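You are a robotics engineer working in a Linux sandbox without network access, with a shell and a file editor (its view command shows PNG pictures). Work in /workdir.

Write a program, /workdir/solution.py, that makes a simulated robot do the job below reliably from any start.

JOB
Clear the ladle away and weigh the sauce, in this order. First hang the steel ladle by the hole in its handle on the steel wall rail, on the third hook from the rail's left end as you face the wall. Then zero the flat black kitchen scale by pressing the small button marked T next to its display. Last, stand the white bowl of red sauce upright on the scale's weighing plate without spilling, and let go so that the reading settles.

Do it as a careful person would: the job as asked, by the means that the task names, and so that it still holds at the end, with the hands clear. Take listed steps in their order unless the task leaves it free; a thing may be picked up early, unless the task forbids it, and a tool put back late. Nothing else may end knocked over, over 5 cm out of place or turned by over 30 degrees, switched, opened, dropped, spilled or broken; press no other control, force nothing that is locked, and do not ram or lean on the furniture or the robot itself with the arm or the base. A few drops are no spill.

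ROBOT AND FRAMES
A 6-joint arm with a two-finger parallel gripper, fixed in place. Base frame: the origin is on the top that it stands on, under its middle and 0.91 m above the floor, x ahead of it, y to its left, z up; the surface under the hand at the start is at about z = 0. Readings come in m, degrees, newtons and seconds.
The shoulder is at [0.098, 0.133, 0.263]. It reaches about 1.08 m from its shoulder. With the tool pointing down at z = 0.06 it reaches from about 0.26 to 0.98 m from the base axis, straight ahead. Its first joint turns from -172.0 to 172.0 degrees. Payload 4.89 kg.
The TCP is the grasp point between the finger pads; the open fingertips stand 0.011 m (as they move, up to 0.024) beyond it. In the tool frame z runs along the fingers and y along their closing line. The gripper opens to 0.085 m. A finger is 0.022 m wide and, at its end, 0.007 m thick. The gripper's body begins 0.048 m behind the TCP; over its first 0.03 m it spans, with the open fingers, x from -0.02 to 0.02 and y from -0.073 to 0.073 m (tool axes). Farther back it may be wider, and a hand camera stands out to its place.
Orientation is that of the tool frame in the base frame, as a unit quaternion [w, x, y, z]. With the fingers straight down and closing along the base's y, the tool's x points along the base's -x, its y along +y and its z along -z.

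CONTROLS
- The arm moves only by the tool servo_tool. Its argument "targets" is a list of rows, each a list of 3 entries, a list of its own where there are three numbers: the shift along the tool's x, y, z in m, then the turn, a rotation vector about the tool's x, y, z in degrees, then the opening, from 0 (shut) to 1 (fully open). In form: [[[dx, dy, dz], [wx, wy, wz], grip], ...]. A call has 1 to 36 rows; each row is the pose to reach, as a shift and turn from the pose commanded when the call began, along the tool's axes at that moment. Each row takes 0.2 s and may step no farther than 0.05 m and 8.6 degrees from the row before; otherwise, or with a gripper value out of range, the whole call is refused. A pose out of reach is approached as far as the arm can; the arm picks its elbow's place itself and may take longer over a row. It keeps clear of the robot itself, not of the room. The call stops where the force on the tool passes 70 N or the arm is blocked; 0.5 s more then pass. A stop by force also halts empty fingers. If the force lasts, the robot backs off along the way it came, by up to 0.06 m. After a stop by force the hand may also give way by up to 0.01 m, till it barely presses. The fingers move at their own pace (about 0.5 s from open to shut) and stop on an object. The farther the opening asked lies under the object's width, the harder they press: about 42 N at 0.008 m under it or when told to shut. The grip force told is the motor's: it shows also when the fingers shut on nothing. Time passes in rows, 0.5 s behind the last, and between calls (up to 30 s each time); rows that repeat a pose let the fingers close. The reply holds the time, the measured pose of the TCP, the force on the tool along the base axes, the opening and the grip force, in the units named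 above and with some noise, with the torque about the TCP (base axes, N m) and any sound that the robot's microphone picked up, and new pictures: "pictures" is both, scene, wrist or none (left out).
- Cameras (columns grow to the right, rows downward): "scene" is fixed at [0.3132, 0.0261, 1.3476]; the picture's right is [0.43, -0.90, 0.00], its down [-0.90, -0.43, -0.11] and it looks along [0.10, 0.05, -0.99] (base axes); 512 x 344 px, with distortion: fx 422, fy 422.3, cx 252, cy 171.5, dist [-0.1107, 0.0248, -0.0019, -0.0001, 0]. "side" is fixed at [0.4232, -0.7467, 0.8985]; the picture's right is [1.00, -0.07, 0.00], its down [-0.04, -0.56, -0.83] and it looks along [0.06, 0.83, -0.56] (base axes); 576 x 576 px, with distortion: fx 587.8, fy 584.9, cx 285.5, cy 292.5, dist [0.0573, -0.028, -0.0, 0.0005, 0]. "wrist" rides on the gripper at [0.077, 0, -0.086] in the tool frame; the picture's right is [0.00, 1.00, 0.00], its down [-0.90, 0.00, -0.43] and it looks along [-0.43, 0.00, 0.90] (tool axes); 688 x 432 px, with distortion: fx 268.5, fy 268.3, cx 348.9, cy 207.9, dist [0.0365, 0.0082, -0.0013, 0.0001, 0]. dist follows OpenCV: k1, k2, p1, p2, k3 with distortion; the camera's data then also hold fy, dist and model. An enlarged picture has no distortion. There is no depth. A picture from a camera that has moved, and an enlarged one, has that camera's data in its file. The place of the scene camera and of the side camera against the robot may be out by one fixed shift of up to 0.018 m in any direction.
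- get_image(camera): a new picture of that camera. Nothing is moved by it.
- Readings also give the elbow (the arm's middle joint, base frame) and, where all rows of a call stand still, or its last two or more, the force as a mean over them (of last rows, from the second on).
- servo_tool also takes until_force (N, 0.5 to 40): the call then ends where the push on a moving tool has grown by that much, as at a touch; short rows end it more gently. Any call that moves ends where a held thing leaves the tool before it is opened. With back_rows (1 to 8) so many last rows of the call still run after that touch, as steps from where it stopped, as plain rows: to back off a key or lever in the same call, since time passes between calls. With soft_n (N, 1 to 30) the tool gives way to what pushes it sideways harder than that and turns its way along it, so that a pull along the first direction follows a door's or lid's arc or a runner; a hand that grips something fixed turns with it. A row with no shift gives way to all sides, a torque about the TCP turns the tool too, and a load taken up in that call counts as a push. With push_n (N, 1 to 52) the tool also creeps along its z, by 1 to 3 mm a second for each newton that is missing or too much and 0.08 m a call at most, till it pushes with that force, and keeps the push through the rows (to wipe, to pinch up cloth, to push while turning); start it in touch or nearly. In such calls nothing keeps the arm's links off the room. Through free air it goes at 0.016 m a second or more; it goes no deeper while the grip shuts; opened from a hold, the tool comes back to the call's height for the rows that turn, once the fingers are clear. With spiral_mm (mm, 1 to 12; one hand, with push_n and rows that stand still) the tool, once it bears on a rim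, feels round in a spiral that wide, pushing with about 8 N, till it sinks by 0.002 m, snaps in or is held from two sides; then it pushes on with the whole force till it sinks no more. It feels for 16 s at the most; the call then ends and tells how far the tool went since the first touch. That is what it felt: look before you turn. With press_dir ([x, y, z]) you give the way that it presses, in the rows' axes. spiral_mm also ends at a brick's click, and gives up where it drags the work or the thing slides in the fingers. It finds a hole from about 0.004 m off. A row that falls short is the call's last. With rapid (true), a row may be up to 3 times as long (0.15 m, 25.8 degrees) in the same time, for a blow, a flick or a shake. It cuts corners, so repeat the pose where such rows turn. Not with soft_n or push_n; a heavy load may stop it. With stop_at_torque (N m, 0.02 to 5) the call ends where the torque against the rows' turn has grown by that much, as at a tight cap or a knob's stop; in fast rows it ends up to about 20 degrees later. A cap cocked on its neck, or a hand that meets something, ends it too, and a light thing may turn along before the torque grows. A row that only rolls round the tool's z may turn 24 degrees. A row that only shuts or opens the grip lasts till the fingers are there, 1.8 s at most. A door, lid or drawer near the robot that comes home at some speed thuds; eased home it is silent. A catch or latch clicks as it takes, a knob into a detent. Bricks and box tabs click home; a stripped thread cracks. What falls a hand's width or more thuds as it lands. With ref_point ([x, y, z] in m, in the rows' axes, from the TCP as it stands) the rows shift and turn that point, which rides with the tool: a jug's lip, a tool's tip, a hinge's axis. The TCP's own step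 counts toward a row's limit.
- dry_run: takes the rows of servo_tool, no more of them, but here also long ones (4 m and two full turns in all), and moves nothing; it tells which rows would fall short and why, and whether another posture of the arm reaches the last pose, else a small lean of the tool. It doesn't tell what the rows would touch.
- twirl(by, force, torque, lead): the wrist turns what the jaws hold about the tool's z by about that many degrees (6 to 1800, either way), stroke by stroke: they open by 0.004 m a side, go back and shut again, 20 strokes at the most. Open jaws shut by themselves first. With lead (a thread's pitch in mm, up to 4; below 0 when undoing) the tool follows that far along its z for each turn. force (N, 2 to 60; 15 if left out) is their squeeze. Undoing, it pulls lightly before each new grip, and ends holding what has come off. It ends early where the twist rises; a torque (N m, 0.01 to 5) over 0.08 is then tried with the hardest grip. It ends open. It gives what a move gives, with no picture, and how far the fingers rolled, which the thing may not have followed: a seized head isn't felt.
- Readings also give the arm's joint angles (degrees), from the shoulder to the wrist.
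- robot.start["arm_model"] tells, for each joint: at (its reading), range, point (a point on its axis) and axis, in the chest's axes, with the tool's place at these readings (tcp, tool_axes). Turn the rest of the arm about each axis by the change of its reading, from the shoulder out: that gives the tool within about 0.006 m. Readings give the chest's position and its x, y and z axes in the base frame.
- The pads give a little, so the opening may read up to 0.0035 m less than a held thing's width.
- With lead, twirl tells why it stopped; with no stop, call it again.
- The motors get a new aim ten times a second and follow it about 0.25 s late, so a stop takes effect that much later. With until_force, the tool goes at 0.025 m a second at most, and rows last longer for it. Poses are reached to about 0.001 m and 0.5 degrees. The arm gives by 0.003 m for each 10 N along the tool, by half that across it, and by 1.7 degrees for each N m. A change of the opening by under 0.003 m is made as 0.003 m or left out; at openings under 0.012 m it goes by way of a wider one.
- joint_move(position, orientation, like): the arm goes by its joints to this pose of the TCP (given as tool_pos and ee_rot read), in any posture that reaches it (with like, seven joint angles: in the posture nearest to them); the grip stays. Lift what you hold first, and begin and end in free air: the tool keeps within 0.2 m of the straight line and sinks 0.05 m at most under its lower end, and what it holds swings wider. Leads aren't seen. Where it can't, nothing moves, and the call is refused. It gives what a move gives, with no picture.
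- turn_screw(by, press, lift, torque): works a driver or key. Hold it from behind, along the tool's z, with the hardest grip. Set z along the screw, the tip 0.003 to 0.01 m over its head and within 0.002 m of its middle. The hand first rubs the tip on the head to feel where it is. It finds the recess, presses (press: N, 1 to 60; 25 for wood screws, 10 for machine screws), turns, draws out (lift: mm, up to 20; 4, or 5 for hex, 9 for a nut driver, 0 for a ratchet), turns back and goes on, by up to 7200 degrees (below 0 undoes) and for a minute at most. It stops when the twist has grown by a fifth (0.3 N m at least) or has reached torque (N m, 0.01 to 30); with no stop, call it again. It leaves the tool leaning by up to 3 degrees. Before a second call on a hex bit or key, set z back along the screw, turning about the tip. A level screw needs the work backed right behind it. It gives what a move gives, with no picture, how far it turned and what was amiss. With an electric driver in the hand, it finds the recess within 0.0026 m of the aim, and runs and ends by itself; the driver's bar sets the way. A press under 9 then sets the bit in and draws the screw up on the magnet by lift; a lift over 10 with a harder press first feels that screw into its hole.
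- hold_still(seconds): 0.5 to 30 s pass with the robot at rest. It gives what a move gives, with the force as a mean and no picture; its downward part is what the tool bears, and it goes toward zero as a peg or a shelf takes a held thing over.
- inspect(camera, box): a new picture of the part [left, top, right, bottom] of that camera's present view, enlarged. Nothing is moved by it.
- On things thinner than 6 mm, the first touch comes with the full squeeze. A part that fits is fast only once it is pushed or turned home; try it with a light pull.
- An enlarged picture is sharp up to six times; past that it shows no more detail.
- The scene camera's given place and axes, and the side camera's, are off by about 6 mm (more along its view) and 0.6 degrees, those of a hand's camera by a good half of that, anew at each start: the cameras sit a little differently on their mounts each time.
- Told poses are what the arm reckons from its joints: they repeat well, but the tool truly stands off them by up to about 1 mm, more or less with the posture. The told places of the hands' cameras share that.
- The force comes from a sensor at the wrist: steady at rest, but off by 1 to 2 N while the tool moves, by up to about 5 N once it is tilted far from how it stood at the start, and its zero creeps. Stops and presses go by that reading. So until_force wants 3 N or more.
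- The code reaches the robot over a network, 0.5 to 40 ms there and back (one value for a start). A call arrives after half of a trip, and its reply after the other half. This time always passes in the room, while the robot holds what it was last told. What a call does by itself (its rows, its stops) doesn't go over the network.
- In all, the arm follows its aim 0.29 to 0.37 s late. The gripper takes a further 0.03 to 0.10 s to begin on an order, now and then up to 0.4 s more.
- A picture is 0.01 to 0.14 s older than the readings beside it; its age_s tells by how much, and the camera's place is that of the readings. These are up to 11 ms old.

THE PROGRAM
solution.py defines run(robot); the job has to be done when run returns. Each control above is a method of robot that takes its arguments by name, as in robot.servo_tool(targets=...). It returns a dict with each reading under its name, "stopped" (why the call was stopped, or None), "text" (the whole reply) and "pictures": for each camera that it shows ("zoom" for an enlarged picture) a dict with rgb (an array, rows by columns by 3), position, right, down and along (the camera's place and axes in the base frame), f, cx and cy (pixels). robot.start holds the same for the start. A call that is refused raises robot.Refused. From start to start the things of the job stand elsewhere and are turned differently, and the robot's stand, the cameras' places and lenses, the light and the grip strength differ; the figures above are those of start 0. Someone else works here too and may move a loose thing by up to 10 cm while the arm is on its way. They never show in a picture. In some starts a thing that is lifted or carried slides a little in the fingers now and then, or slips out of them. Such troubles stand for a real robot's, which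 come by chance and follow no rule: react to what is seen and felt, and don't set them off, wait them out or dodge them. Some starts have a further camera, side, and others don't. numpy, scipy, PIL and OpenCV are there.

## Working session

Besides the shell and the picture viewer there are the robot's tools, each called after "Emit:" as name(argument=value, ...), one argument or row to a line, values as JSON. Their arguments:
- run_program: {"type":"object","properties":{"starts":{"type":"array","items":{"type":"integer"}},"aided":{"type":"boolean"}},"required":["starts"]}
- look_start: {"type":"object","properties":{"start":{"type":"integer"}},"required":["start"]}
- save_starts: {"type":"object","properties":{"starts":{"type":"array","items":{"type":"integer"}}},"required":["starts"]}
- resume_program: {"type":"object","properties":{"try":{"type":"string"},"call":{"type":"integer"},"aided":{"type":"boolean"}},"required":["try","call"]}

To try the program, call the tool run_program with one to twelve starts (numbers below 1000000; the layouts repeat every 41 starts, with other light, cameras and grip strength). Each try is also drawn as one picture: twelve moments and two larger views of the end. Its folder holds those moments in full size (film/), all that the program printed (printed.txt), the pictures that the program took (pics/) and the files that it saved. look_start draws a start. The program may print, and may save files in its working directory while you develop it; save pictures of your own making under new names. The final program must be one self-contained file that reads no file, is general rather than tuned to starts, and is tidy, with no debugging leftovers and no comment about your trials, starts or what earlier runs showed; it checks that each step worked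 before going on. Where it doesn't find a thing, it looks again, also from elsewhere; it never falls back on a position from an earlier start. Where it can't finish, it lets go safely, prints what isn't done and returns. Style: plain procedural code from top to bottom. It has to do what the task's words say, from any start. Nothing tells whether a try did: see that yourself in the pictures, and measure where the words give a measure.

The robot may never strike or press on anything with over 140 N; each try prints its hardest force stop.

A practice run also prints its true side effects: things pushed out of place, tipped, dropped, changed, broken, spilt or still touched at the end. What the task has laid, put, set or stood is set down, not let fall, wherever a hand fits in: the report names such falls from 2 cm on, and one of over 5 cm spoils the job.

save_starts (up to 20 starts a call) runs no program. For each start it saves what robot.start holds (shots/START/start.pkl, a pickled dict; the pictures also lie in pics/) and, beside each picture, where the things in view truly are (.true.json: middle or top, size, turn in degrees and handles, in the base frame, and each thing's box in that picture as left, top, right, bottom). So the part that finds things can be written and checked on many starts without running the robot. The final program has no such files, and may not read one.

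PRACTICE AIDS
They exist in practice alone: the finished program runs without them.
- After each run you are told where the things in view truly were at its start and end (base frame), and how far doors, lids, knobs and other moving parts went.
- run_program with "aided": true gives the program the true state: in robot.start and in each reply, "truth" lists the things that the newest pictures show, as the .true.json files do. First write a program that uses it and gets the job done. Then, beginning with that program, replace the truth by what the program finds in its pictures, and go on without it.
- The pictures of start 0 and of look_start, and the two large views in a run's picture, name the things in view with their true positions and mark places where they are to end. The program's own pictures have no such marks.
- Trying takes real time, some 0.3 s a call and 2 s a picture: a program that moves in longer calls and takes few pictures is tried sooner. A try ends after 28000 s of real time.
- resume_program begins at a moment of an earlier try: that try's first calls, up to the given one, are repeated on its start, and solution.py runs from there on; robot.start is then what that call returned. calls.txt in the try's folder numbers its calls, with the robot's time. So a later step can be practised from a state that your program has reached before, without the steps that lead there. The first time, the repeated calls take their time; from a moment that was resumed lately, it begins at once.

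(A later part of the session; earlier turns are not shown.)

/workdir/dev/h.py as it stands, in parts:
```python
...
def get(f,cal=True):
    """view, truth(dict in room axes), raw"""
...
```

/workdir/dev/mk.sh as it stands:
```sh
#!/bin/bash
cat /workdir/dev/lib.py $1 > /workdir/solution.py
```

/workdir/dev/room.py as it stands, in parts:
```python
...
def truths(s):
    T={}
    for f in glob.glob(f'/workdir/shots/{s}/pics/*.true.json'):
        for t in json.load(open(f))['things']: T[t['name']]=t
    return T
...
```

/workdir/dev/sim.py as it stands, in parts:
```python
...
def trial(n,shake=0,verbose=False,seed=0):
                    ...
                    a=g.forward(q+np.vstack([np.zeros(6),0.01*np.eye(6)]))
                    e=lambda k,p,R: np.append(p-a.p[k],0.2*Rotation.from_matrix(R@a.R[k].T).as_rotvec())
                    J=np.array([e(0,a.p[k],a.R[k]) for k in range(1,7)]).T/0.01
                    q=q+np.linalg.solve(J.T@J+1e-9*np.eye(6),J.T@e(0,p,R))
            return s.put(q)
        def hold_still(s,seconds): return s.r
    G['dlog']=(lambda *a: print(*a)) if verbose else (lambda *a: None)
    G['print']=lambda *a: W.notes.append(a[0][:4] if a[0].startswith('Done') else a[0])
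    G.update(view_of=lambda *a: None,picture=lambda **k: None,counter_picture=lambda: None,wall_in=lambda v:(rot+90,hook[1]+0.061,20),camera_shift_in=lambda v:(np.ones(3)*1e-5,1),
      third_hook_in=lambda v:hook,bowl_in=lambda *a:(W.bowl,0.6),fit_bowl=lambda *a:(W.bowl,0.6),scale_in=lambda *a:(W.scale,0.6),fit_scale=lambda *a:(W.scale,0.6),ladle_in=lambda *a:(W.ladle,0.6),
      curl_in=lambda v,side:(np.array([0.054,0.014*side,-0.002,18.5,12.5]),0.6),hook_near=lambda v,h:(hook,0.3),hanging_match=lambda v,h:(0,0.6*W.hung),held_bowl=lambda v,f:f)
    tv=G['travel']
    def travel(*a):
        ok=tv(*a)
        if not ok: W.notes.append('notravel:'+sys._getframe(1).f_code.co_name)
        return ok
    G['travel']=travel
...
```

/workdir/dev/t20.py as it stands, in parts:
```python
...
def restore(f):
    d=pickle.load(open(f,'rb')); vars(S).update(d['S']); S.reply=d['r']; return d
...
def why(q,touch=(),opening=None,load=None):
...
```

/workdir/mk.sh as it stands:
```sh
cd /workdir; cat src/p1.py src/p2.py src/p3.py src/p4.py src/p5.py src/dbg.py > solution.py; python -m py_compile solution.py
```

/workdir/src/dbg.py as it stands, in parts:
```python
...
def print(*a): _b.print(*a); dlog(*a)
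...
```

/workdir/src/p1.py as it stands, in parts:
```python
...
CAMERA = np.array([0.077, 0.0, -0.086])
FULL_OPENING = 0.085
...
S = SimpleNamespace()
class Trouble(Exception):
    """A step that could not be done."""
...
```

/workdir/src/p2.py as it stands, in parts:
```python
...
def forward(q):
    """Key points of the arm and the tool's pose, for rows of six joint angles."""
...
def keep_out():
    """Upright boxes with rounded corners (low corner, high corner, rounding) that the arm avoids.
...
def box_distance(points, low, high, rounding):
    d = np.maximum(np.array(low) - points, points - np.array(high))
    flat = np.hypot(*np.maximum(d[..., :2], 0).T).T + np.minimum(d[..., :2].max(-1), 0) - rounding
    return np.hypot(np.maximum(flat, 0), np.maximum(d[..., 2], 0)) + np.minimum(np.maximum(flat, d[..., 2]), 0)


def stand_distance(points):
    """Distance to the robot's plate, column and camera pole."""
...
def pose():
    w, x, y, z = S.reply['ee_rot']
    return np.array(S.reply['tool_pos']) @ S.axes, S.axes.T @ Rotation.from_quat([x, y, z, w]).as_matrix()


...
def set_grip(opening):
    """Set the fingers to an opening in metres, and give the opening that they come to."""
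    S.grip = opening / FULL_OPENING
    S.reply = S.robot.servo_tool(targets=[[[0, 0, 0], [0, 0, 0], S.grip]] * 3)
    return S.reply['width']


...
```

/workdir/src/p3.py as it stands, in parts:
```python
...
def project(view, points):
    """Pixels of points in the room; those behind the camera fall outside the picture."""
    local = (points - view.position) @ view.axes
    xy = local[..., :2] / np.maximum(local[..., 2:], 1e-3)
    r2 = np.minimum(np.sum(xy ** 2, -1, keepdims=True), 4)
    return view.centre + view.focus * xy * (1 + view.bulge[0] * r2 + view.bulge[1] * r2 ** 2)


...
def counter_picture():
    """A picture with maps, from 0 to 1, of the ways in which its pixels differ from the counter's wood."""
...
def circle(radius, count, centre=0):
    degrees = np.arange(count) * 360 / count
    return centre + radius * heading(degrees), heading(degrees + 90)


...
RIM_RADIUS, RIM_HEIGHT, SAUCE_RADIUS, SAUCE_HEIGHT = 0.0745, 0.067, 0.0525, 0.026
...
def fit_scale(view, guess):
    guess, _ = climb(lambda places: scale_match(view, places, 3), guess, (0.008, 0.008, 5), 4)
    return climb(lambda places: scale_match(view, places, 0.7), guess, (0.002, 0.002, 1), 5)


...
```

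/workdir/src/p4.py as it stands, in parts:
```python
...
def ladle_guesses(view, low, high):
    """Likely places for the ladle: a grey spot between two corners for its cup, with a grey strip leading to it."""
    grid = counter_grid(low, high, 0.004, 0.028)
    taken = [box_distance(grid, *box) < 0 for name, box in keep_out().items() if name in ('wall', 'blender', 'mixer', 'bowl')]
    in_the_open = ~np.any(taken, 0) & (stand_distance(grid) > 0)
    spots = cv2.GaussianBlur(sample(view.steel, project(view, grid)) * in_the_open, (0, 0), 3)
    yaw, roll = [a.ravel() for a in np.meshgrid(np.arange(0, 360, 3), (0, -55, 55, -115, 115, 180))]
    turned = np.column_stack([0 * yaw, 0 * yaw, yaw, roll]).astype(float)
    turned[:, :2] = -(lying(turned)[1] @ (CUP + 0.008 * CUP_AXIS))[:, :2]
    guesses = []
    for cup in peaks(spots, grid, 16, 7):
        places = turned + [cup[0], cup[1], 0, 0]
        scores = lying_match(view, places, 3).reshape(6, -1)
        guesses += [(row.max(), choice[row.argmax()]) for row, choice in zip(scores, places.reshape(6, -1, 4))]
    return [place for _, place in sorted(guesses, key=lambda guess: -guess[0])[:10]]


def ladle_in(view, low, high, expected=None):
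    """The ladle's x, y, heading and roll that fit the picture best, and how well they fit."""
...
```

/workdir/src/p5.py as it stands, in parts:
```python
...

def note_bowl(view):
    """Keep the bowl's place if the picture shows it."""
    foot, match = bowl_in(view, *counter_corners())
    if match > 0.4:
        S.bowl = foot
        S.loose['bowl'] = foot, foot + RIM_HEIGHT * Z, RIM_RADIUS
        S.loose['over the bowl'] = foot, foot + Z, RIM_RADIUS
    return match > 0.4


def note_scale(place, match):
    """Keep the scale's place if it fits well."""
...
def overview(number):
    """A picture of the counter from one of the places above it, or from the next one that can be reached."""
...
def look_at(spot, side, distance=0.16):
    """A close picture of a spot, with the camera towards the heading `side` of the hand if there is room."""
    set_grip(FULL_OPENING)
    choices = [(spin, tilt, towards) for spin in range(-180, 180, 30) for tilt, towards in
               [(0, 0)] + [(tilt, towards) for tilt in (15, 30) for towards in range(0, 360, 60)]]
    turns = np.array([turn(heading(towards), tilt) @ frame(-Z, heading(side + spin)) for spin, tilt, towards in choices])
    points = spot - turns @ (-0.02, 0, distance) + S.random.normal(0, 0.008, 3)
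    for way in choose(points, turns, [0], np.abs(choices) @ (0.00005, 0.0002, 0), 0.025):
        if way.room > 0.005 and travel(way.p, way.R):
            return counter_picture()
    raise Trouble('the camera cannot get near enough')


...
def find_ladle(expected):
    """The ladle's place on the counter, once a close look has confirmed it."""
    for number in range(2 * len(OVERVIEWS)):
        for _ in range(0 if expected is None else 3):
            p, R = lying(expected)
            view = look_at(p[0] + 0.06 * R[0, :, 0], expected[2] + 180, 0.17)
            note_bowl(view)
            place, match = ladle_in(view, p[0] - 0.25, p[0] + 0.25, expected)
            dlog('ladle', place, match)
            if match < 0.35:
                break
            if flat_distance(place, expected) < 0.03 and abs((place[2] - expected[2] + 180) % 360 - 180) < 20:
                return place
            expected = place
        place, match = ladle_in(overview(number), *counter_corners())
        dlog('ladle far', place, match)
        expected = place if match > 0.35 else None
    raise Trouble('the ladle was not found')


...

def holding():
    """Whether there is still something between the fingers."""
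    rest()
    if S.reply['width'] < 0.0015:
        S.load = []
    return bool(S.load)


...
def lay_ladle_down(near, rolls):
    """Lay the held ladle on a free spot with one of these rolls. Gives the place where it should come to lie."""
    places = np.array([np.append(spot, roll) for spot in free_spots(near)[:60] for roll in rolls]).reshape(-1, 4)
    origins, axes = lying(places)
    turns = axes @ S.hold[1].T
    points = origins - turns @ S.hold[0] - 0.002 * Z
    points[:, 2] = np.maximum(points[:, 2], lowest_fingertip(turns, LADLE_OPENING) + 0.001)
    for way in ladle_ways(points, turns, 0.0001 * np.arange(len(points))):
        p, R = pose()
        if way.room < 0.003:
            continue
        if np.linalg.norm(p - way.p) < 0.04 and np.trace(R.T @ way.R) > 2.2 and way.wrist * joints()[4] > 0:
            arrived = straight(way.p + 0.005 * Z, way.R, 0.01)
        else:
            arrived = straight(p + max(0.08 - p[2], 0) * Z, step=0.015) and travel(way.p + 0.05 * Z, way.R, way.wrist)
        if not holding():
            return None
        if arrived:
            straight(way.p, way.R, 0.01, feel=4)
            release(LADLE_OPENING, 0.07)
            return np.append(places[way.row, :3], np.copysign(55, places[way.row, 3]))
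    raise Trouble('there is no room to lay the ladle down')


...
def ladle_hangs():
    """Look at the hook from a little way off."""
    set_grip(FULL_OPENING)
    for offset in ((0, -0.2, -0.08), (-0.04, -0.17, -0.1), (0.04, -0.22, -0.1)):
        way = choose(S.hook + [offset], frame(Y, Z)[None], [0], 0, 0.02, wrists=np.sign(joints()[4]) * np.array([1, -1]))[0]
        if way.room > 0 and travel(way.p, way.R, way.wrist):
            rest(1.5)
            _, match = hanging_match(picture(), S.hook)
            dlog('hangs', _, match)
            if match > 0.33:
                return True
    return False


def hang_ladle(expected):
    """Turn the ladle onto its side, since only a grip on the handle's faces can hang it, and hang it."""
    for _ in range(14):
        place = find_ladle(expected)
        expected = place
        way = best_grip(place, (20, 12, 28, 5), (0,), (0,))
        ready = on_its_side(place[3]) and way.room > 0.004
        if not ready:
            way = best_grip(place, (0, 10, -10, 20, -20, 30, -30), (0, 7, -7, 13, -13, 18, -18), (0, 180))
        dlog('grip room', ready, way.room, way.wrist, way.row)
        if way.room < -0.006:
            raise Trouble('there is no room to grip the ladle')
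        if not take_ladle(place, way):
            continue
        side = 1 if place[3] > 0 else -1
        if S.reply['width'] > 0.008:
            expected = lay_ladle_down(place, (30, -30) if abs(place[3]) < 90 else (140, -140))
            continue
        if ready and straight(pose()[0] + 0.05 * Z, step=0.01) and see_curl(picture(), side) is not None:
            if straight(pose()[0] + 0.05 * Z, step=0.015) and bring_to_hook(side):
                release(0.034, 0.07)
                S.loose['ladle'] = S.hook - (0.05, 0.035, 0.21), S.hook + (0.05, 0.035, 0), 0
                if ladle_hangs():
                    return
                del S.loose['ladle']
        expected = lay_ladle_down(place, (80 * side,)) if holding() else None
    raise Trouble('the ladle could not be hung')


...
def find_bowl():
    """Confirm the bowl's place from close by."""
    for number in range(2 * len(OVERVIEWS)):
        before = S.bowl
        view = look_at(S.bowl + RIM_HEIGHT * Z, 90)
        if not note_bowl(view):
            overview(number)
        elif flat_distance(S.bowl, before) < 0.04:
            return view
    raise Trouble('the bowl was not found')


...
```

View /workdir/dev/a.png

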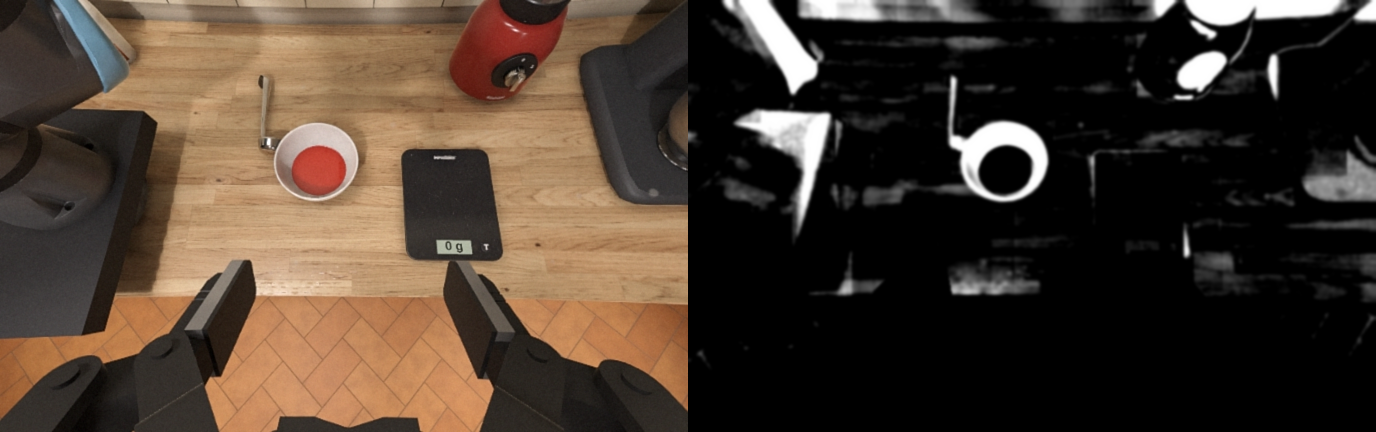

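```bash
cd /workdir; python - <<'E'
s=open('src/p4.py').read()
s=s.replace('''    taken = [box_distance(grid, *box) < 0 for name, box in keep_out().items() if name in ('wall', 'blender', 'mixer', 'bowl')]
    in_the_open = ~np.any(taken, 0) & (stand_distance(grid) > 0)
''','''    in_the_open = np.min([stand_distance(grid)] + [box_distance(grid, *keep_out()[k]) for k in ('wall', 'blender', 'mixer')], 0) > 0
''')
open('src/p4.py','w').write(s)
s=open('src/p5.py').read()
s=s.replace('''    """Keep the bowl's place if the picture shows it."""
''','''    """Keep the bowl's place if the picture shows it, and do not take its white for steel."""
''')
s=s.replace('''        S.loose['over the bowl'] = foot, foot + Z, RIM_RADIUS
''','''        S.loose['over the bowl'] = foot, foot + Z, RIM_RADIUS
        rim = np.int32(project(view, circle(RIM_RADIUS + 0.004, 24, foot + RIM_HEIGHT * Z)[0]))
        view.steel, view.dull = [cv2.fillConvexPoly(image, rim, 0) for image in (view.steel, view.dull)]
''')
s=s.replace('''    """A close picture of a spot, with the camera towards the heading `side` of the hand if there is room."""''',
'''    """A close picture of a spot, with the camera towards the heading `side` of the hand if there is room; else None."""''')
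s=s.replace('''            return counter_picture()
    raise Trouble('the camera cannot get near enough')
''','''            return counter_picture()
    return None
''')
s=s.replace('''    """The ladle's place on the counter, once a close look has confirmed it."""''','''    """The ladle's place on the counter, once a close look has confirmed it; None if it is nowhere to be seen."""''')
s=s.replace('''            note_bowl(view)
            place, match = ladle_in(view, p[0] - 0.25''','''            if view is None:
                break
            note_bowl(view)
            place, match = ladle_in(view, p[0] - 0.25''')
s=s.replace("    raise Trouble('the ladle was not found')\n","    return None\n")
s=s.replace('''def holding():''','''def under_the_hand():
    """Where the ladle should lie if it has dropped straight out of the hand."""
    p, R = pose()
    x, y, _ = R @ S.hold[1][:, 0]
    return np.array([p[0], min(p[1], S.wall - 0.12), np.degrees(np.arctan2(y, x)), 0])


def holding():''')
s=s.replace('''        if not holding():
            return None
        if arrived:''','''        if not holding():
            return under_the_hand()
        if arrived:''')
s=s.replace('''        place = find_ladle(expected)
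        expected = place
''','''        place = expected = find_ladle(expected)
        if place is None and ladle_hangs():
            return
        if place is None:
            raise Trouble('the ladle was not found')
''')
s=s.replace('''                S.loose['ladle'] = S.hook - (0.05, 0.035, 0.21), S.hook + (0.05, 0.035, 0), 0
                if ladle_hangs():
                    return
                del S.loose['ladle']
        expected = lay_ladle_down(place, (80 * side,)) if holding() else None
''','''                if ladle_hangs():
                    return
        expected = lay_ladle_down(place, (80 * side,)) if holding() else under_the_hand()
''')
s=s.replace('''    """Look at the hook from a little way off."""
    set_grip(FULL_OPENING)
''','''    """Look at the hook from a little way off."""
    S.loose['ladle'] = S.hook - (0.05, 0.035, 0.21), S.hook + (0.05, 0.035, 0), 0
    set_grip(FULL_OPENING)
''')
s=s.replace('''            if match > 0.33:
                return True
    return False
''','''            if match > 0.33:
                return True
    del S.loose['ladle']
    return False
''')
s=s.replace('''        note_bowl(view)
        if note_scale(*fit_scale(view, S.scale)):
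            return
        overview(number)
''','''        if view is not None:
            note_bowl(view)
            if note_scale(*fit_scale(view, S.scale)):
                return
        overview(number)
''')
s=s.replace('''        if not note_bowl(view):
            overview(number)''','''        if view is None or not note_bowl(view):
            overview(number)''')
open('src/p5.py','w').write(s)
s=open('dev/sim.py').read()
s=s.replace("counter_picture=lambda: None","counter_picture=lambda: NS(steel=np.zeros((9,9),np.float32),dull=np.zeros((9,9),np.float32)),project=lambda v,p:p[:,:2]")
open('dev/sim.py','w').write(s)
E
cd dev; OMP_NUM_THREADS=1 timeout 560 python sim.py 0 2>&1 | cut -c1-160 | grep -v "^[0-9]*: edge | moved [^|]* | face | Done" | head -30
```

```text
1: notravel:find_hook | edge | moved 0.00/0 | face | Done calls 55 sweep 2265 17s
```

```bash
cd /workdir; sh mk.sh; cat > lg.sh <<'E'
for f in runs/$1*/log.txt; do echo "== $f"; grep -v "^  \(servo\|joint\|hold_\|pic\)\|^hang room\|^hook" $f | cut -c1-150; grep "^  \(servo\|joint\).*\(stopped\|limit\|blocked\|short\)" $f | cut -c1-170; done
E
cat > ls.sh <<'E'
for f in runs/$1*/log.txt; do echo "== $f $(grep -c '^  pic' $f) pics, $(grep -c '^grip room' $f) grips, $(grep -c '^route' $f) routes"; grep "^  \(servo\|joint\).*\(stopped\|limit\|blocked\|short\)\|REFUSED" $f | grep -v "changed by as much" | cut -c1-170; done
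E
```

```text
(no output)
```

Emit:
run_program(
  starts=[2,33,12,25,27,1],
  aided=true,
)

```text
start 2: the program ran to its end; ended at 179 s after 92 calls; force stops 0; side effects: none; picture: runs/025_start2/film.png
truly, at the start (base frame, m): sauce ladle middle [0.488, 0.091, 0.03], turned 75.0 degrees; third utensil rail hook top [0.4, 0.239, 0.515], turned 0.0 degrees; kitchen scale tare button middle [0.805, -0.175, 0.019], slid to -0.0 (shut 0.0, open 0.002); small bowl middle [0.519, -0.126, 0.034], turned 159.0 degrees; kitchen scale pan top [0.75, -0.071, 0.018], turned 0.0 degrees; left wall cupboard door middle [0.65, -0.023, 0.969], turned to 0.0 degrees (shut 0.0, open 108.0)
truly, at the end (base frame, m): sauce ladle middle [0.392, 0.244, 0.42], turned 27.0 degrees; third utensil rail hook top [0.4, 0.239, 0.515], turned 0.0 degrees; kitchen scale tare button middle [0.805, -0.175, 0.019], slid to -0.0 (shut 0.0, open 0.002); small bowl middle [0.751, -0.068, 0.052], turned 160.0 degrees; kitchen scale pan top [0.75, -0.071, 0.018], turned 0.0 degrees; blender speed dial middle [0.8, 0.065, 0.085], turned to 0.0 degrees (shut 0.0, open 120.0); kitchen scale middle [0.75, -0.089, 0.009], turned 0.0 degrees; blender jug middle [0.825, 0.158, 0.253], turned 0.0 degrees; blender drive middle [0.8, 0.158, 0.147], turned to -0.0 degrees (shut 0.0, open 180.0); blender middle [0.8, 0.158, 0.075], turned 0.0 degrees; blender lid middle [0.8, 0.158, 0.362], turned 0.0 degrees; stand mixer beater middle [1.11, -0.052, 0.131], turned to 0.0 degrees (shut 0.0, open 180.0); stand mixer head middle [1.11, 0.029, 0.286], turned to 0.0 degrees (shut 0.0, open 50.0); mixer bowl middle [1.128, -0.052, 0.116], turned 0.0 degrees; kitchen unit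 cupboard drawer middle [0.937, -0.075, -0.132], slid to 0.0 (shut 0.0, open 0.475); stand mixer middle [1.11, 0.018, 0.112], turned 0.0 degrees
truly, parts that move: kitchen scale tare button slides from 0 (shut) to 2 (open) mm: -0 at the start, -0 to 1.5 on the way, -0 at the end; left wall cupboard door turns from 0 (shut) to 108 (open) degrees: 0 at the start, 0 to 0 on the way, 0 at the end; blender drive turns from 0 (shut) to 180 (open) degrees: -0 at the start, -0 to -0 on the way, -0 at the end; blender speed dial turns from 0 (shut) to 120 (open) degrees: 0 at the start, 0 to 0 on the way, 0 at the end; top kitchen unit drawer slides from 0 (shut) to 475 (open) mm: 0 at the start, 0 to 0 on the way, 0 at the end; stand mixer beater turns from 0 (shut) to 180 (open) degrees: 0 at the start, 0 to 0 on the way, 0 at the end; stand mixer head turns from 0 (shut) to 50 (open) degrees: 0 at the start, 0 to 0 on the way, 0 at the end; kitchen unit cupboard drawer slides from 0 (shut) to 475 (open) mm: 0 at the start, 0 to 0 on the way, 0 at the end
Done: the ladle hangs on the third hook, the scale was zeroed, and the bowl stands on it.

start 33: the program ran to its end; ended at 253 s after 101 calls; force stops 1, the hardest at 84 N; side effects: none; picture: runs/025_start33/film.png
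truly, at the start (base frame, m): sauce ladle middle [0.458, -0.156, 0.03], turned -8.0 degrees; third utensil rail hook top [0.487, -0.078, 0.515], turned -45.0 degrees; kitchen scale tare button middle [0.387, -0.65, 0.019], slid to -0.0 (shut 0.0, open 0.002); small bowl middle [0.209, -0.288, 0.034], turned -1.0 degrees; kitchen scale pan top [0.421, -0.537, 0.018], turned -45.0 degrees
truly, at the end (base frame, m): sauce ladle middle [0.482, -0.068, 0.42], turned -22.0 degrees; third utensil rail hook top [0.487, -0.078, 0.515], turned -45.0 degrees; kitchen scale tare button middle [0.387, -0.65, 0.019], slid to -0.0 (shut 0.0, open 0.002); small bowl middle [0.425, -0.534, 0.052], turned -23.0 degrees; kitchen scale pan top [0.421, -0.537, 0.018], turned -45.0 degrees; kitchen scale middle [0.409, -0.55, 0.009], turned -45.0 degrees; blender speed dial middle [0.647, -0.484, 0.085], turned to 0.0 degrees (shut 0.0, open 120.0); blender jug middle [0.73, -0.436, 0.253], turned -45.0 degrees; blender drive middle [0.713, -0.419, 0.147], turned to -0.0 degrees (shut 0.0, open 180.0); blender lid middle [0.713, -0.419, 0.362], turned -45.0 degrees; blender middle [0.713, -0.419, 0.075], turned -45.0 degrees; kitchen unit cupboard drawer middle [0.644, -0.68, -0.132], slid to 0.0 (shut 0.0, open 0.475); stand mixer beater middle [0.784, -0.786, 0.131], turned to 0.0 degrees (shut 0.0, open 180.0); mixer bowl middle [0.796, -0.799, 0.116], turned -45.0 degrees
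truly, parts that move: kitchen scale tare button slides from 0 (shut) to 2 (open) mm: -0 at the start, -0 to 1.6 on the way, -0 at the end; spray bottle trigger turns from 0 (shut) to 20 (open) degrees: -0 at the start, -0 to -0 on the way, -0 at the end; tap spout turns from 0 (shut) to 60 (open) degrees: 0 at the start, -1.5 to 0 on the way, -1.5 at the end; tap lever turns from 0 (shut) to 40 (open) degrees: 0 at the start, 0 to 0 on the way, 0 at the end; wall cupboard light button slides from 0 (shut) to 2 (open) mm: -0 at the start, -0 to -0 on the way, -0 at the end; blender drive turns from 0 (shut) to 180 (open) degrees: -0 at the start, -0 to -0 on the way, -0 at the end; blender speed dial turns from 0 (shut) to 120 (open) degrees: 0 at the start, 0 to 0 on the way, 0 at the end; top kitchen unit drawer slides from 0 (shut) to 475 (open) mm: 0 at the start, 0 to 0 on the way, 0 at the end
Done: the ladle hangs on the third hook, the scale was zeroed, and the bowl stands on it.

start 12: the program ran to its end; ended at 212 s after 119 calls; force stops 0; side effects: none; picture: runs/025_start12/film.png
truly, at the start (base frame, m): sauce ladle middle [0.251, 0.077, 0.03], turned -73.0 degrees; third utensil rail hook top [0.4, 0.389, 0.515], turned 0.0 degrees; kitchen scale tare button middle [0.741, -0.086, 0.019], slid to -0.0 (shut 0.0, open 0.002); small bowl middle [0.44, 0.06, 0.034], turned -26.0 degrees; kitchen scale pan top [0.686, 0.018, 0.018], turned 0.0 degrees
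truly, at the end (base frame, m): sauce ladle middle [0.41, 0.393, 0.42], turned 146.0 degrees; third utensil rail hook top [0.4, 0.389, 0.515], turned 0.0 degrees; kitchen scale tare button middle [0.741, -0.086, 0.019], slid to -0.0 (shut 0.0, open 0.002); small bowl middle [0.689, 0.014, 0.052], turned -34.0 degrees; kitchen scale pan top [0.686, 0.018, 0.018], turned 0.0 degrees; kitchen scale middle [0.686, 0.0, 0.009], turned 0.0 degrees; blender speed dial middle [0.8, 0.215, 0.085], turned to 0.0 degrees (shut 0.0, open 120.0); blender jug middle [0.825, 0.308, 0.253], turned 0.0 degrees; blender drive middle [0.8, 0.308, 0.147], turned to -0.0 degrees (shut 0.0, open 180.0); blender lid middle [0.8, 0.308, 0.362], turned 0.0 degrees; blender middle [0.8, 0.308, 0.075], turned 0.0 degrees; stand mixer beater middle [1.11, 0.098, 0.131], turned to 0.0 degrees (shut 0.0, open 180.0); mixer bowl middle [1.128, 0.098, 0.116], turned 0.0 degrees; stand mixer head middle [1.11, 0.179, 0.286], turned to 0.0 degrees (shut 0.0, open 50.0); kitchen unit cupboard drawer middle [0.937, 0.075, -0.132], slid to 0.0 (shut 0.0, open 0.475)
truly, parts that move: kitchen scale tare button slides from 0 (shut) to 2 (open) mm: -0 at the start, -0 to 1.6 on the way, -0 at the end; top kitchen unit drawer slides from 0 (shut) to 475 (open) mm: 0 at the start, 0 to 0 on the way, 0 at the end; spray bottle trigger turns from 0 (shut) to 20 (open) degrees: -0 at the start, -0 to -0 on the way, -0 at the end; blender drive turns from 0 (shut) to 180 (open) degrees: -0 at the start, -0 to -0 on the way, -0 at the end; blender speed dial turns from 0 (shut) to 120 (open) degrees: 0 at the start, 0 to 0 on the way, 0 at the end; second kitchen unit drawer slides from 0 (shut) to 475 (open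) mm: 0 at the start, 0 to 0 on the way, 0 at the end; kitchen unit cupboard drawer slides from 0 (shut) to 475 (open) mm: 0 at the start, 0 to 0 on the way, 0 at the end; stand mixer beater turns from 0 (shut) to 180 (open) degrees: 0 at the start, 0 to 0 on the way, 0 at the end
Done: the ladle hangs on the third hook, the scale was zeroed, and the bowl stands on it.

start 25: the program ran to its end; ended at 142 s after 72 calls; force stops 0; side effects: none; picture: runs/025_start25/film.png
truly, at the start (base frame, m): sauce ladle middle [0.253, 0.233, 0.03], turned 0.0 degrees; third utensil rail hook top [0.35, 0.289, 0.515], turned 0.0 degrees; kitchen scale tare button middle [0.723, -0.186, 0.019], slid to -0.0 (shut 0.0, open 0.002); small bowl middle [0.317, -0.181, 0.034], turned 0.0 degrees; kitchen scale pan top [0.668, -0.082, 0.018], turned 0.0 degrees; blender lid middle [0.75, 0.208, 0.362], turned 0.0 degrees
truly, at the end (base frame, m): sauce ladle middle [0.418, 0.308, 0.02], turned -177.0 degrees; third utensil rail hook top [0.35, 0.289, 0.515], turned 0.0 degrees; kitchen scale tare button middle [0.723, -0.186, 0.019], slid to -0.0 (shut 0.0, open 0.002); small bowl middle [0.317, -0.181, 0.034], turned 0.0 degrees; kitchen scale pan top [0.668, -0.082, 0.018], turned 0.0 degrees; blender drive middle [0.75, 0.208, 0.147], turned to -0.0 degrees (shut 0.0, open 180.0); blender jug middle [0.775, 0.208, 0.253], turned 0.0 degrees; blender middle [0.75, 0.208, 0.075], turned 0.0 degrees; blender speed dial middle [0.75, 0.115, 0.085], turned to 0.0 degrees (shut 0.0, open 120.0); blender lid middle [0.75, 0.208, 0.362], turned 0.0 degrees
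truly, parts that move: kitchen scale tare button slides from 0 (shut) to 2 (open) mm: -0 at the start, -0 to -0 on the way, -0 at the end; top kitchen unit drawer slides from 0 (shut) to 475 (open) mm: 0 at the start, 0 to 0 on the way, 0 at the end; blender speed dial turns from 0 (shut) to 120 (open) degrees: 0 at the start, 0 to 0 on the way, 0 at the end; blender drive turns from 0 (shut) to 180 (open) degrees: -0 at the start, -0 to -0 on the way, -0 at the end; spray bottle trigger turns from 0 (shut) to 20 (open) degrees: -0 at the start, -0 to -0 on the way, -0 at the end; second kitchen unit drawer slides from 0 (shut) to 475 (open) mm: 0 at the start, 0 to 0 on the way, 0 at the end
Not done: hanging the ladle, zeroing the scale, weighing the bowl (there is no room to grip the ladle).

start 27: the program ran to its end; ended at 147 s after 71 calls; force stops 0; side effects: pressed on double wall unit with the arm or base; picture: runs/025_start27/film.png
truly, at the start (base frame, m): sauce ladle middle [0.38, 0.014, 0.03], turned 152.0 degrees; third utensil rail hook top [0.487, -0.008, 0.515], turned -45.0 degrees; kitchen scale tare button middle [0.492, -0.575, 0.019], slid to -0.0 (shut 0.0, open 0.002); small bowl middle [0.282, -0.306, 0.034], turned 56.0 degrees; kitchen scale pan top [0.527, -0.463, 0.018], turned -45.0 degrees
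truly, at the end (base frame, m): sauce ladle middle [0.496, -0.012, 0.42], turned 102.0 degrees; third utensil rail hook top [0.487, -0.008, 0.515], turned -45.0 degrees; kitchen scale tare button middle [0.492, -0.575, 0.019], slid to -0.0 (shut 0.0, open 0.002); small bowl middle [0.282, -0.306, 0.034], turned 56.0 degrees; kitchen scale pan top [0.527, -0.463, 0.018], turned -45.0 degrees; kitchen scale middle [0.514, -0.476, 0.009], turned -45.0 degrees; blender speed dial middle [0.647, -0.413, 0.085], turned to 0.0 degrees (shut 0.0, open 120.0); blender jug middle [0.731, -0.365, 0.253], turned -45.0 degrees; blender drive middle [0.713, -0.348, 0.147], turned to -0.0 degrees (shut 0.0, open 180.0); blender lid middle [0.713, -0.348, 0.362], turned -45.0 degrees; blender middle [0.713, -0.348, 0.075], turned -45.0 degrees; stand mixer beater middle [0.784, -0.715, 0.131], turned to 0.0 degrees (shut 0.0, open 180.0); mixer bowl middle [0.797, -0.728, 0.116], turned -45.0 degrees; stand mixer head middle [0.841, -0.658, 0.286], turned to 0.0 degrees (shut 0.0, open 50.0); stand mixer middle [0.833, -0.666, 0.112], turned -45.0 degrees
truly, parts that move: kitchen scale tare button slides from 0 (shut) to 2 (open) mm: -0 at the start, -0 to -0 on the way, -0 at the end; top kitchen unit drawer slides from 0 (shut) to 475 (open) mm: 0 at the start, 0 to 0 on the way, 0 at the end; blender drive turns from 0 (shut) to 180 (open) degrees: -0 at the start, -0 to -0 on the way, -0 at the end; second kitchen unit drawer slides from 0 (shut) to 475 (open) mm: 0 at the start, 0 to 0 on the way, 0 at the end; blender speed dial turns from 0 (shut) to 120 (open) degrees: 0 at the start, 0 to 0 on the way, 0 at the end; stand mixer beater turns from 0 (shut) to 180 (open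) degrees: 0 at the start, 0 to 0 on the way, 0 at the end; stand mixer head turns from 0 (shut) to 50 (open) degrees: 0 at the start, 0 to 0 on the way, 0 at the end
Not done: zeroing the scale, weighing the bowl (the T button did not click).

start 1: the program ran to its end; ended at 189 s after 91 calls; force stops 0; side effects: none; picture: runs/025_start1/film.png
truly, at the start (base frame, m): sauce ladle middle [0.563, 0.084, 0.03], turned -114.0 degrees; third utensil rail hook top [0.4, 0.289, 0.515], turned 0.0 degrees; kitchen scale tare button middle [0.934, -0.186, 0.019], slid to -0.0 (shut 0.0, open 0.002); small bowl middle [0.59, -0.198, 0.034], turned -76.0 degrees; kitchen scale pan top [0.879, -0.082, 0.018], turned 0.0 degrees
truly, at the end (base frame, m): sauce ladle middle [0.39, 0.295, 0.42], turned 36.0 degrees; third utensil rail hook top [0.4, 0.289, 0.515], turned 0.0 degrees; kitchen scale tare button middle [0.934, -0.186, 0.019], slid to -0.0 (shut 0.0, open 0.002); small bowl middle [0.882, -0.079, 0.052], turned -92.0 degrees; kitchen scale pan top [0.879, -0.082, 0.018], turned 0.0 degrees; blender speed dial middle [0.8, 0.115, 0.085], turned to 0.0 degrees (shut 0.0, open 120.0); kitchen scale middle [0.879, -0.1, 0.009], turned 0.0 degrees; blender jug middle [0.825, 0.208, 0.253], turned 0.0 degrees; stand mixer beater middle [1.11, -0.002, 0.131], turned to 0.0 degrees (shut 0.0, open 180.0); blender lid middle [0.8, 0.208, 0.362], turned 0.0 degrees; blender middle [0.8, 0.208, 0.075], turned 0.0 degrees; mixer bowl middle [1.128, -0.002, 0.116], turned 0.0 degrees; stand mixer head middle [1.11, 0.079, 0.286], turned to 0.0 degrees (shut 0.0, open 50.0); stand mixer middle [1.11, 0.068, 0.112], turned 0.0 degrees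; kitchen unit cupboard drawer middle [0.937, -0.025, -0.132], slid to 0.0 (shut 0.0, open 0.475)
truly, parts that move: kitchen scale tare button slides from 0 (shut) to 2 (open) mm: -0 at the start, -0 to 1.4 on the way, -0 at the end; left wall cupboard door turns from 0 (shut) to 108 (open) degrees: 0 at the start, 0 to 0 on the way, 0 at the end; spray bottle trigger turns from 0 (shut) to 20 (open) degrees: -0 at the start, -0 to -0 on the way, -0 at the end; blender speed dial turns from 0 (shut) to 120 (open) degrees: 0 at the start, 0 to 0 on the way, 0 at the end; blender drive turns from 0 (shut) to 180 (open) degrees: -0 at the start, -0 to -0 on the way, -0 at the end; top kitchen unit drawer slides from 0 (shut) to 475 (open) mm: 0 at the start, 0 to 0 on the way, 0 at the end; kitchen unit cupboard drawer slides from 0 (shut) to 475 (open) mm: 0 at the start, 0 to 0 on the way, 0 at the end; second kitchen unit drawer slides from 0 (shut) to 475 (open) mm: 0 at the start, 0 to 0 on the way, 0 at the end
Done: the ladle hangs on the third hook, the scale was zeroed, and the bowl stands on it.
```

```bash
cd /workdir; sh ls.sh 025; echo; sed -n 1,16p runs/025_start33/log.txt | cut -c1-130; echo; grep -v "^hook\|^hang room\|^  pic\|hold_" runs/025_start25/log.txt | tail -42 | cut -c1-150; echo;  tail -22 runs/025_start27/log.txt | cut -c1-190
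```

```text
== runs/025_start1/log.txt 17 pics, 2 grips, 1 routes
== runs/025_start12/log.txt 23 pics, 3 grips, 1 routes
== runs/025_start2/log.txt 18 pics, 2 grips, 1 routes
== runs/025_start25/log.txt 12 pics, 5 grips, 0 routes
  servo t=31 [0.225 0.234 0.08 ] [ 18   9   0 142 123  81  16] w 0.0 F [-0.3, -1.9, 2.0] stopped in row 5: the held thing left the tool; the commanded pose is now the mea
  servo t=77 [0.405 0.145 0.128] [  2   2   0 150 163  90   0] w 0.0 F [0.3, 0.4, -0.8] stopped in row 5: the held thing left the tool; the commanded pose is now the meas
  servo t=115 [0.353 0.228 0.486] [ -28    1    0  130  240  -32 -151] w 0.0 F [-0.8, -0.4, 2.6] stopped in row 3: the held thing left the tool; the commanded pose is now
== runs/025_start27/log.txt 14 pics, 2 grips, 0 routes
  servo t=107 [ 0.736 -0.031  0.118] [-62  40   0  87 126  90  73] w 0.0 F [0.1, 0.3, -0.2] stopped in row 6: the arm was blocked; the commanded pose is now the measured 
  servo t=111 [ 0.73  -0.027  0.115] [-62  39   0  88 125  90  73] w 0.0851 F [-0.1, 0.3, -0.2] stopped in row 3: the arm was blocked (upper arm on something outside); th
  servo t=121 [ 0.735 -0.035  0.122] [-62  39   0  86 125  90  82] w 0.0 F [-0.3, 0.4, 0.3] stopped in row 6: the arm was blocked (upper arm on something outside); the co
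  servo t=123 [ 0.732 -0.031  0.122] [-62  39   0  87 124  90  82] w 0.0851 F [0.2, 0.1, -0.6] stopped in row 2: the arm was blocked (upper arm on something outside); the
  servo t=133 [ 0.738 -0.029  0.122] [-62  39   0  86 125  90  82] w 0.0 F [-0.4, 0.3, -0.5] stopped in row 6: the arm was blocked (upper arm on something outside); the c
  servo t=136 [ 0.735 -0.026  0.122] [-62  39   0  86 125  90  82] w 0.0851 F [0.4, 0.2, -0.1] stopped in row 2: the arm was blocked (upper arm on something outside); the
  servo t=143 [ 0.736 -0.027  0.136] [-62  38   0  86 124  90  87] w 0.0 F [0.8, -0.1, 4.5] stopped in row 6: the arm was blocked (upper arm on something outside); the co
== runs/025_start33/log.txt 18 pics, 2 grips, 1 routes
  servo t=43 [0.054 0.042 0.836] [  5 -52   0  71  66 126  34] w 0.0851 F [-1.6, 1.9, -0.9] stopped in row 19: the force on the tool passed its limit at 84 N (the reading
  servo t=61 [-0.179  0.075  0.438] [-20 -75   0 109  12  93  -4] w 0.0851 F [0.6, 0.0, 0.3] stopped in row 8: the arm was blocked (upper arm on something outside); the c
  servo t=74 [-0.178  0.081  0.441] [-22 -73   0 110  11  92  -3] w 0.0851 F [0.9, -0.6, 0.6] stopped in row 3: the arm was blocked (upper arm on something outside); the 

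  servo t=5 [0.165 0.072 0.497] [162 -79   0 104  33 115 162] w 0.0851 F [1.8, -0.3, 0.0]  
  servo t=10 [ 0.185 -0.028  1.207] [149 -41   0  49 140  97 166] w 0.0851 F [1.7, 1.2, 0.2]  
  servo t=12 [ 0.118 -0.059  1.318] [153 -16   0  26 165  93 167] w 0.0851 F [0.7, 1.8, -0.3]  
  servo t=14 [ 0.18  -0.044  1.312] [159  -8   0  18 190  90 164] w 0.0851 F [0.4, 2.8, -0.7]  
  servo t=15 [ 0.101 -0.079  1.316] [151  -2   0  14 190  90 164] w 0.0851 F [0.3, 3.4, -0.4]  
  servo t=17 [-0.013 -0.082  1.317] [ 99  -2   0  14 190  90 165] w 0.0851 F [0.2, 3.1, -0.8]  
  servo t=19 [-0.013 -0.082  1.317] [ 99  -2   0  14 190  90 165] w 0.0851 F [0.3, 3.1, -0.6]  
  servo t=37 [-0.103  0.311  1.123] [ 35 -18   0  36 105  77 107] w 0.0851 F [2.8, 1.4, -0.9]  
  servo t=39 [-0.038  0.248  1.143] [ 11 -25   0  37 104  79 100] w 0.0851 F [1.3, 2.6, -1.3]  
  servo t=43 [0.054 0.042 0.836] [  5 -52   0  71  66 126  34] w 0.0851 F [-1.6, 1.9, -0.9] stopped in row 19: the force on the to
  servo t=59 [-0.177 -0.067  0.482] [  3 -82   0  92  16 101  -6] w 0.0851 F [-0.2, 0.6, -0.2]  
  servo t=61 [-0.179  0.075  0.438] [-20 -75   0 109  12  93  -4] w 0.0851 F [0.6, 0.0, 0.3] stopped in row 8: the arm was blocked
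  servo t=74 [-0.178  0.081  0.441] [-22 -73   0 110  11  92  -3] w 0.0851 F [0.9, -0.6, 0.6] stopped in row 3: the arm was blocke
  servo t=86 [-0.278  0.02   0.453] [-20 -75   0 114 -14  93  -1] w 0.0851 F [1.1, -0.4, 1.2]  
  servo t=90 [0.198 0.186 0.676] [-49  -2   0 123 -39  86  13] w 0.0851 F [0.7, 2.8, -0.3]  
  servo t=94 [0.339 0.02  0.485] [-107    1    0  107   13   61   -2] w 0.0851 F [2.8, 2.3, -1.0]  

  servo t=61 [0.455 0.111 0.089] [-14  25   0 118 106  73 -29] w 0.0852 F [-1.5, -1.0, 1.9]  
  servo t=63 [0.454 0.162 0.189] [  4   1   0 130 131  90   4] w 0.0852 F [1.0, -0.4, -0.8]  
ladle [ 0.4087  0.1454  2.3616 67.1889] 0.5548531709496782
grip room True 0.047904804518873426 1 1
  servo t=66 [0.454 0.162 0.189] [  4   1   0 130 131  90   4] w 0.0404 F [0.6, -0.2, -0.8]  
  servo t=68 [0.394 0.145 0.087] [  2  11   0 153 176  90  -1] w 0.0404 F [0.4, 0.2, -0.6]  
  servo t=71 [0.406 0.145 0.029] [  2  28   0 152 191  90  -1] w 0.0404 F [-0.4, 0.4, 0.4]  
  servo t=73 [0.405 0.145 0.028] [  2  29   0 152 192  90   0] w 0.0036 F [0.2, 0.3, 0.0]  
  servo t=75 [0.405 0.146 0.079] [  2  14   0 151 178  90   0] w 0.0036 F [0.6, 0.4, -1.4]  
curl [ 0.0558  0.0132  0.0059 10.5286 11.9155] 0.6371071627437583 [ 0.0004 -0.1324 -0.4538]
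  servo t=77 [0.405 0.145 0.128] [  2   2   0 150 163  90   0] w 0.0 F [0.3, 0.4, -0.8] stopped in row 5: the held thing left the tool; the commanded 
  servo t=80 [0.405 0.145 0.128] [  2   2   0 150 163  90   0] w 0.0852 F [0.2, 0.3, -1.0]  
  servo t=82 [0.435 0.111 0.185] [ -4  -4   0 135 131  90   6] w 0.0852 F [0.1, 0.2, 0.0]  
ladle [  0.4022   0.1969  -4.9215 -54.3107] 0.4981627589072454
  servo t=84 [0.435 0.111 0.185] [ -4  -4   0 135 132  90   6] w 0.0852 F [-0.1, 0.1, 0.1]  
  servo t=86 [0.431 0.189 0.184] [  8   0   0 132 132  90  13] w 0.0852 F [0.4, -0.5, 0.2]  
ladle [  0.4042   0.1954  -2.3423 -65.8284] 0.529341766649765
grip room True 0.023971958779640756 1 1
  servo t=89 [0.431 0.189 0.184] [  8   0   0 132 132  90  13] w 0.04 F [0.3, -0.5, 0.1]  
  servo t=91 [0.389 0.196 0.088] [ 12  13   0 149 174  93  14] w 0.04 F [1.1, -0.3, -0.1]  
  servo t=94 [0.401 0.195 0.028] [ 12  29   0 148 188  93  14] w 0.04 F [-0.3, 0.5, 0.4]  
  servo t=96 [0.401 0.195 0.028] [ 12  29   0 148 188  93  14] w 0.0036 F [0.4, 0.5, 0.2]  
  servo t=98 [0.401 0.195 0.078] [ 12  16   0 148 176  93  14] w 0.0036 F [0.6, 0.5, -1.9]  
curl [ 0.0564 -0.0143  0.006  10.3068 12.1898] 0.5847575229302 [-0.0046 -0.1056 -0.4547]
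  servo t=100 [0.401 0.195 0.128] [ 12   5   0 146 162  93  14] w 0.0036 F [0.7, -0.2, -1.5]  
  servo t=106 [0.56  0.096 0.485] [-35   5   0 135 229  15 -93] w 0.0036 F [0.6, 1.1, 0.9]  
  joint t=108 [0.458 0.17  0.488] [-35   5   0 135 228 -15 -94] w 0.0036 F [-0.5, 0.2, 1.8]  
  servo t=111 [0.376 0.058 0.388] [ -59    4    0  130  261  -47 -147] w 0.0036 F [-0.2, 0.9, 0.6]  
  servo t=113 [0.354 0.199 0.486] [ -34    1    0  130  238  -37 -154] w 0.0036 F [-1.0, -0.5, 1.8]  
  servo t=115 [0.353 0.228 0.486] [ -28    1    0  130  240  -32 -151] w 0.0 F [-0.8, -0.4, 2.6] stopped in row 3: the held thing left the tool; the c
  servo t=119 [0.353 0.228 0.486] [ -28    1    0  130  240  -32 -151] w 0.0852 F [-0.8, -0.8, 2.5]  
  servo t=122 [0.308 0.264 0.408] [ -23   25    0  155  238  -32 -137] w 0.0852 F [-0.5, -1.1, 4.9]  
  servo t=125 [0.394 0.29  0.412] [-15  16   0 148 211 -15 -90] w 0.0852 F [-1.4, -0.4, 4.0]  
  joint t=126 [0.483 0.266 0.328] [-15  16   0 148 211  15 -90] w 0.0852 F [-1.1, 0.3, 1.2]  
  servo t=130 [0.516 0.238 0.284] [ -1  -4   0 135 159  63   4] w 0.0852 F [-0.3, 1.1, -0.6]  
  servo t=133 [0.382 0.198 0.185] [ 11  -5   0 137 131  90  54] w 0.0852 F [1.0, 0.0, 0.5]  
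ladle [   0.4584    0.3479 -171.1965  -63.3208] 0.36577501283311376
  servo t=136 [0.382 0.198 0.185] [ 11  -5   0 137 131  90  54] w 0.0852 F [0.7, -0.2, 0.3]  
  servo t=142 [0.403 0.266 0.184] [  11    0    0  135  138   75 -117] w 0.0852 F [-0.2, -0.5, -0.4]  
ladle [   0.4556    0.3265 -175.0219 -106.3031] 0.4422760517320174
grip room False -0.014593740530794187 1 40
Not done: hanging the ladle, zeroing the scale, weighing the bowl (there is no room to grip the ladle).

  servo t=104 [0.688 0.037 0.206] [-58  27   0  93 120  90  77] w 0.0 F [-0.9, 0.1, -0.6]  
  servo t=107 [ 0.736 -0.031  0.118] [-62  40   0  87 126  90  73] w 0.0 F [0.1, 0.3, -0.2] stopped in row 6: the arm was blocked; the commanded pose is now the measured one 
  servo t=109 [ 0.737 -0.03   0.119] [-62  40   0  87 126  90  73] w 0.0851 F [0.2, 0.4, -0.6]  
  servo t=111 [ 0.73  -0.027  0.115] [-62  39   0  88 125  90  73] w 0.0851 F [-0.1, 0.3, -0.2] stopped in row 3: the arm was blocked (upper arm on something outside); the commanded pose is 
  servo t=113 [0.707 0.001 0.207] [-60  29   0  89 118  90 105] w 0.0851 F [-0.1, 0.6, -0.6]  
  pic 12 find_scale>look_at>counter_picture
  servo t=115 [0.707 0.001 0.207] [-60  29   0  89 118  90 105] w 0.0 F [0.1, 0.7, -0.1]  
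  servo t=121 [ 0.735 -0.035  0.122] [-62  39   0  86 125  90  82] w 0.0 F [-0.3, 0.4, 0.3] stopped in row 6: the arm was blocked (upper arm on something outside); the commanded pose is now 
  servo t=122 [ 0.736 -0.035  0.122] [-62  39   0  86 125  90  82] w 0.0851 F [-0.2, 0.5, 0.3]  
  servo t=123 [ 0.732 -0.031  0.122] [-62  39   0  87 124  90  82] w 0.0851 F [0.2, 0.1, -0.6] stopped in row 2: the arm was blocked (upper arm on something outside); the commanded pose is n
  servo t=125 [0.708 0.024 0.208] [-58  29   0  89 118  90 108] w 0.0851 F [0.4, 0.1, -0.4]  
  pic 13 find_scale>look_at>counter_picture
  servo t=127 [0.708 0.024 0.208] [-58  29   0  89 118  90 108] w 0.0 F [0.0, 0.0, -1.0]  
  servo t=133 [ 0.738 -0.029  0.122] [-62  39   0  86 125  90  82] w 0.0 F [-0.4, 0.3, -0.5] stopped in row 6: the arm was blocked (upper arm on something outside); the commanded pose is now
  servo t=135 [ 0.738 -0.029  0.121] [-62  39   0  86 126  90  82] w 0.0851 F [-0.4, 0.3, -0.6]  
  servo t=136 [ 0.735 -0.026  0.122] [-62  39   0  86 125  90  82] w 0.0851 F [0.4, 0.2, -0.1] stopped in row 2: the arm was blocked (upper arm on something outside); the commanded pose is n
  servo t=138 [0.713 0.009 0.191] [-59  31   0  89 120  90 106] w 0.0851 F [0.2, 0.1, -0.4]  
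  pic 14 find_scale>look_at>counter_picture
  servo t=140 [0.713 0.009 0.191] [-59  31   0  89 120  90 106] w 0.0 F [0.0, 0.3, -0.3]  
  servo t=143 [ 0.736 -0.027  0.136] [-62  38   0  86 124  90  87] w 0.0 F [0.8, -0.1, 4.5] stopped in row 6: the arm was blocked (upper arm on something outside); the commanded pose is now 
Not done: zeroing the scale, weighing the bowl (the T button did not click).
  servo t=147 [ 0.733 -0.024  0.217] [-62  32   0  82 114  90  88] w 0.0 F [-0.4, 0.3, -0.6]  
```

```bash
cd /workdir/dev; cat > t29.py <<'E'
from t20 import *
d=restore('/workdir/runs/025_start27/v12.pkl'); S.load=[]; S.reply['width']=0.0
print(S.hook,S.wall)
for q in [(-62,40,87,126,90,73),(-62,39,88,125,90,73),(-62,38,86,124,90,87),(-60,29,89,118,90,105),(-59,31,89,120,90,106)]:
    q=np.array(q,float); a=forward(q); print(q,why(q),a.elbow[0].round(3),(a.elbow+0.16*a.side)[0].round(3))
S.hook=None
d=restore('/workdir/runs/025_start33/v01.pkl'); S.load=[]; S.reply['width']=0.085
print(S.hook,S.wall)
for q in [(11,-25,37,104,79,100),(5,-52,71,66,126,34),(-20,-75,109,12,93,-4)]:
    q=np.array(q,float); a=forward(q); print(q,why(q),a.elbow[0].round(3),(a.elbow+0.16*a.side)[0].round(3),a.centre[0].round(3),a.p[0].round(3),(a.p[0]+a.R[0]@CAMERA).round(3))
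E
python t29.py; python - <<'E'
from room import truths
import numpy as np
for n in (0,1,25,27,32,33,38,5):
    T=truths(n); rot=T['kitchen scale pan']['yaw']; c,sn=np.cos(np.radians(rot)),np.sin(np.radians(rot)); A=np.array([[c,-sn,0],[sn,c,0],[0,0,1]])
    h=np.array(T['third utensil rail hook']['top'])@A
    print(n,h.round(3),{k:((np.array(v.get('centre',v.get('top')))@A-h*(1,1,0)).round(3).tolist(),v.get('size')) for k,v in T.items() if 'wall' in k or 'tap' in k})
E
```

```text
[0.3502 0.3392 0.5148] 0.39994254888189357
[-62.  40.  87. 126.  90.  73.] -0.015 cupboard/elbow [ 0.304 -0.037  0.589] [0.35  0.116 0.589]
[-62.  39.  88. 125.  90.  73.] -0.010 cupboard/elbow [ 0.298 -0.036  0.593] [0.345 0.117 0.593]
[-62.  38.  86. 124.  90.  87.] -0.005 cupboard/elbow [ 0.293 -0.034  0.598] [0.339 0.119 0.598]
[-60.  29.  89. 118.  90. 105.] 0.051 cupboard/elbow [ 0.241 -0.011  0.635] [0.283 0.144 0.635]
[-59.  31.  89. 120.  90. 106.] 0.041 cupboard/elbow [ 0.255 -0.011  0.627] [0.294 0.145 0.627]
None 0.35000000000000003
[ 11. -25.  37. 104.  79. 100.] 0.044 jars/wrist [-0.057 -0.107  0.648] [-0.191 -0.019  0.648] [-0.126  0.032  1.132] [-0.033  0.255  1.14 ] [-0.136  0.205  1.15 ]
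[  5. -52.  71.  66. 126.  34.] 0.024 shelf/hand [-0.171 -0.216  0.525] [-0.294 -0.114  0.525] [-0.15   0.021  0.968] [0.051 0.041 0.835] [-0.063  0.036  0.818]
[-20. -75. 109.  12.  93.  -4.] 0.044 shelf/wrist [-0.328 -0.134  0.373] [-0.397  0.01   0.373] [-0.105  0.121  0.661] [-0.181  0.071  0.436] [-0.216  0.053  0.545]
0 [0.4   0.289 0.515] {'left wall cupboard door': ([0.25, -0.262, 0.969], None)}
1 [0.4   0.289 0.515] {}
25 [0.35  0.289 0.515] {}
27 [0.35  0.339 0.515] {}
32 [0.35  0.439 0.515] {}
33 [0.4   0.289 0.515] {}
38 [0.35  0.439 0.515] {}
5 [0.35  0.339 0.515] {}
```

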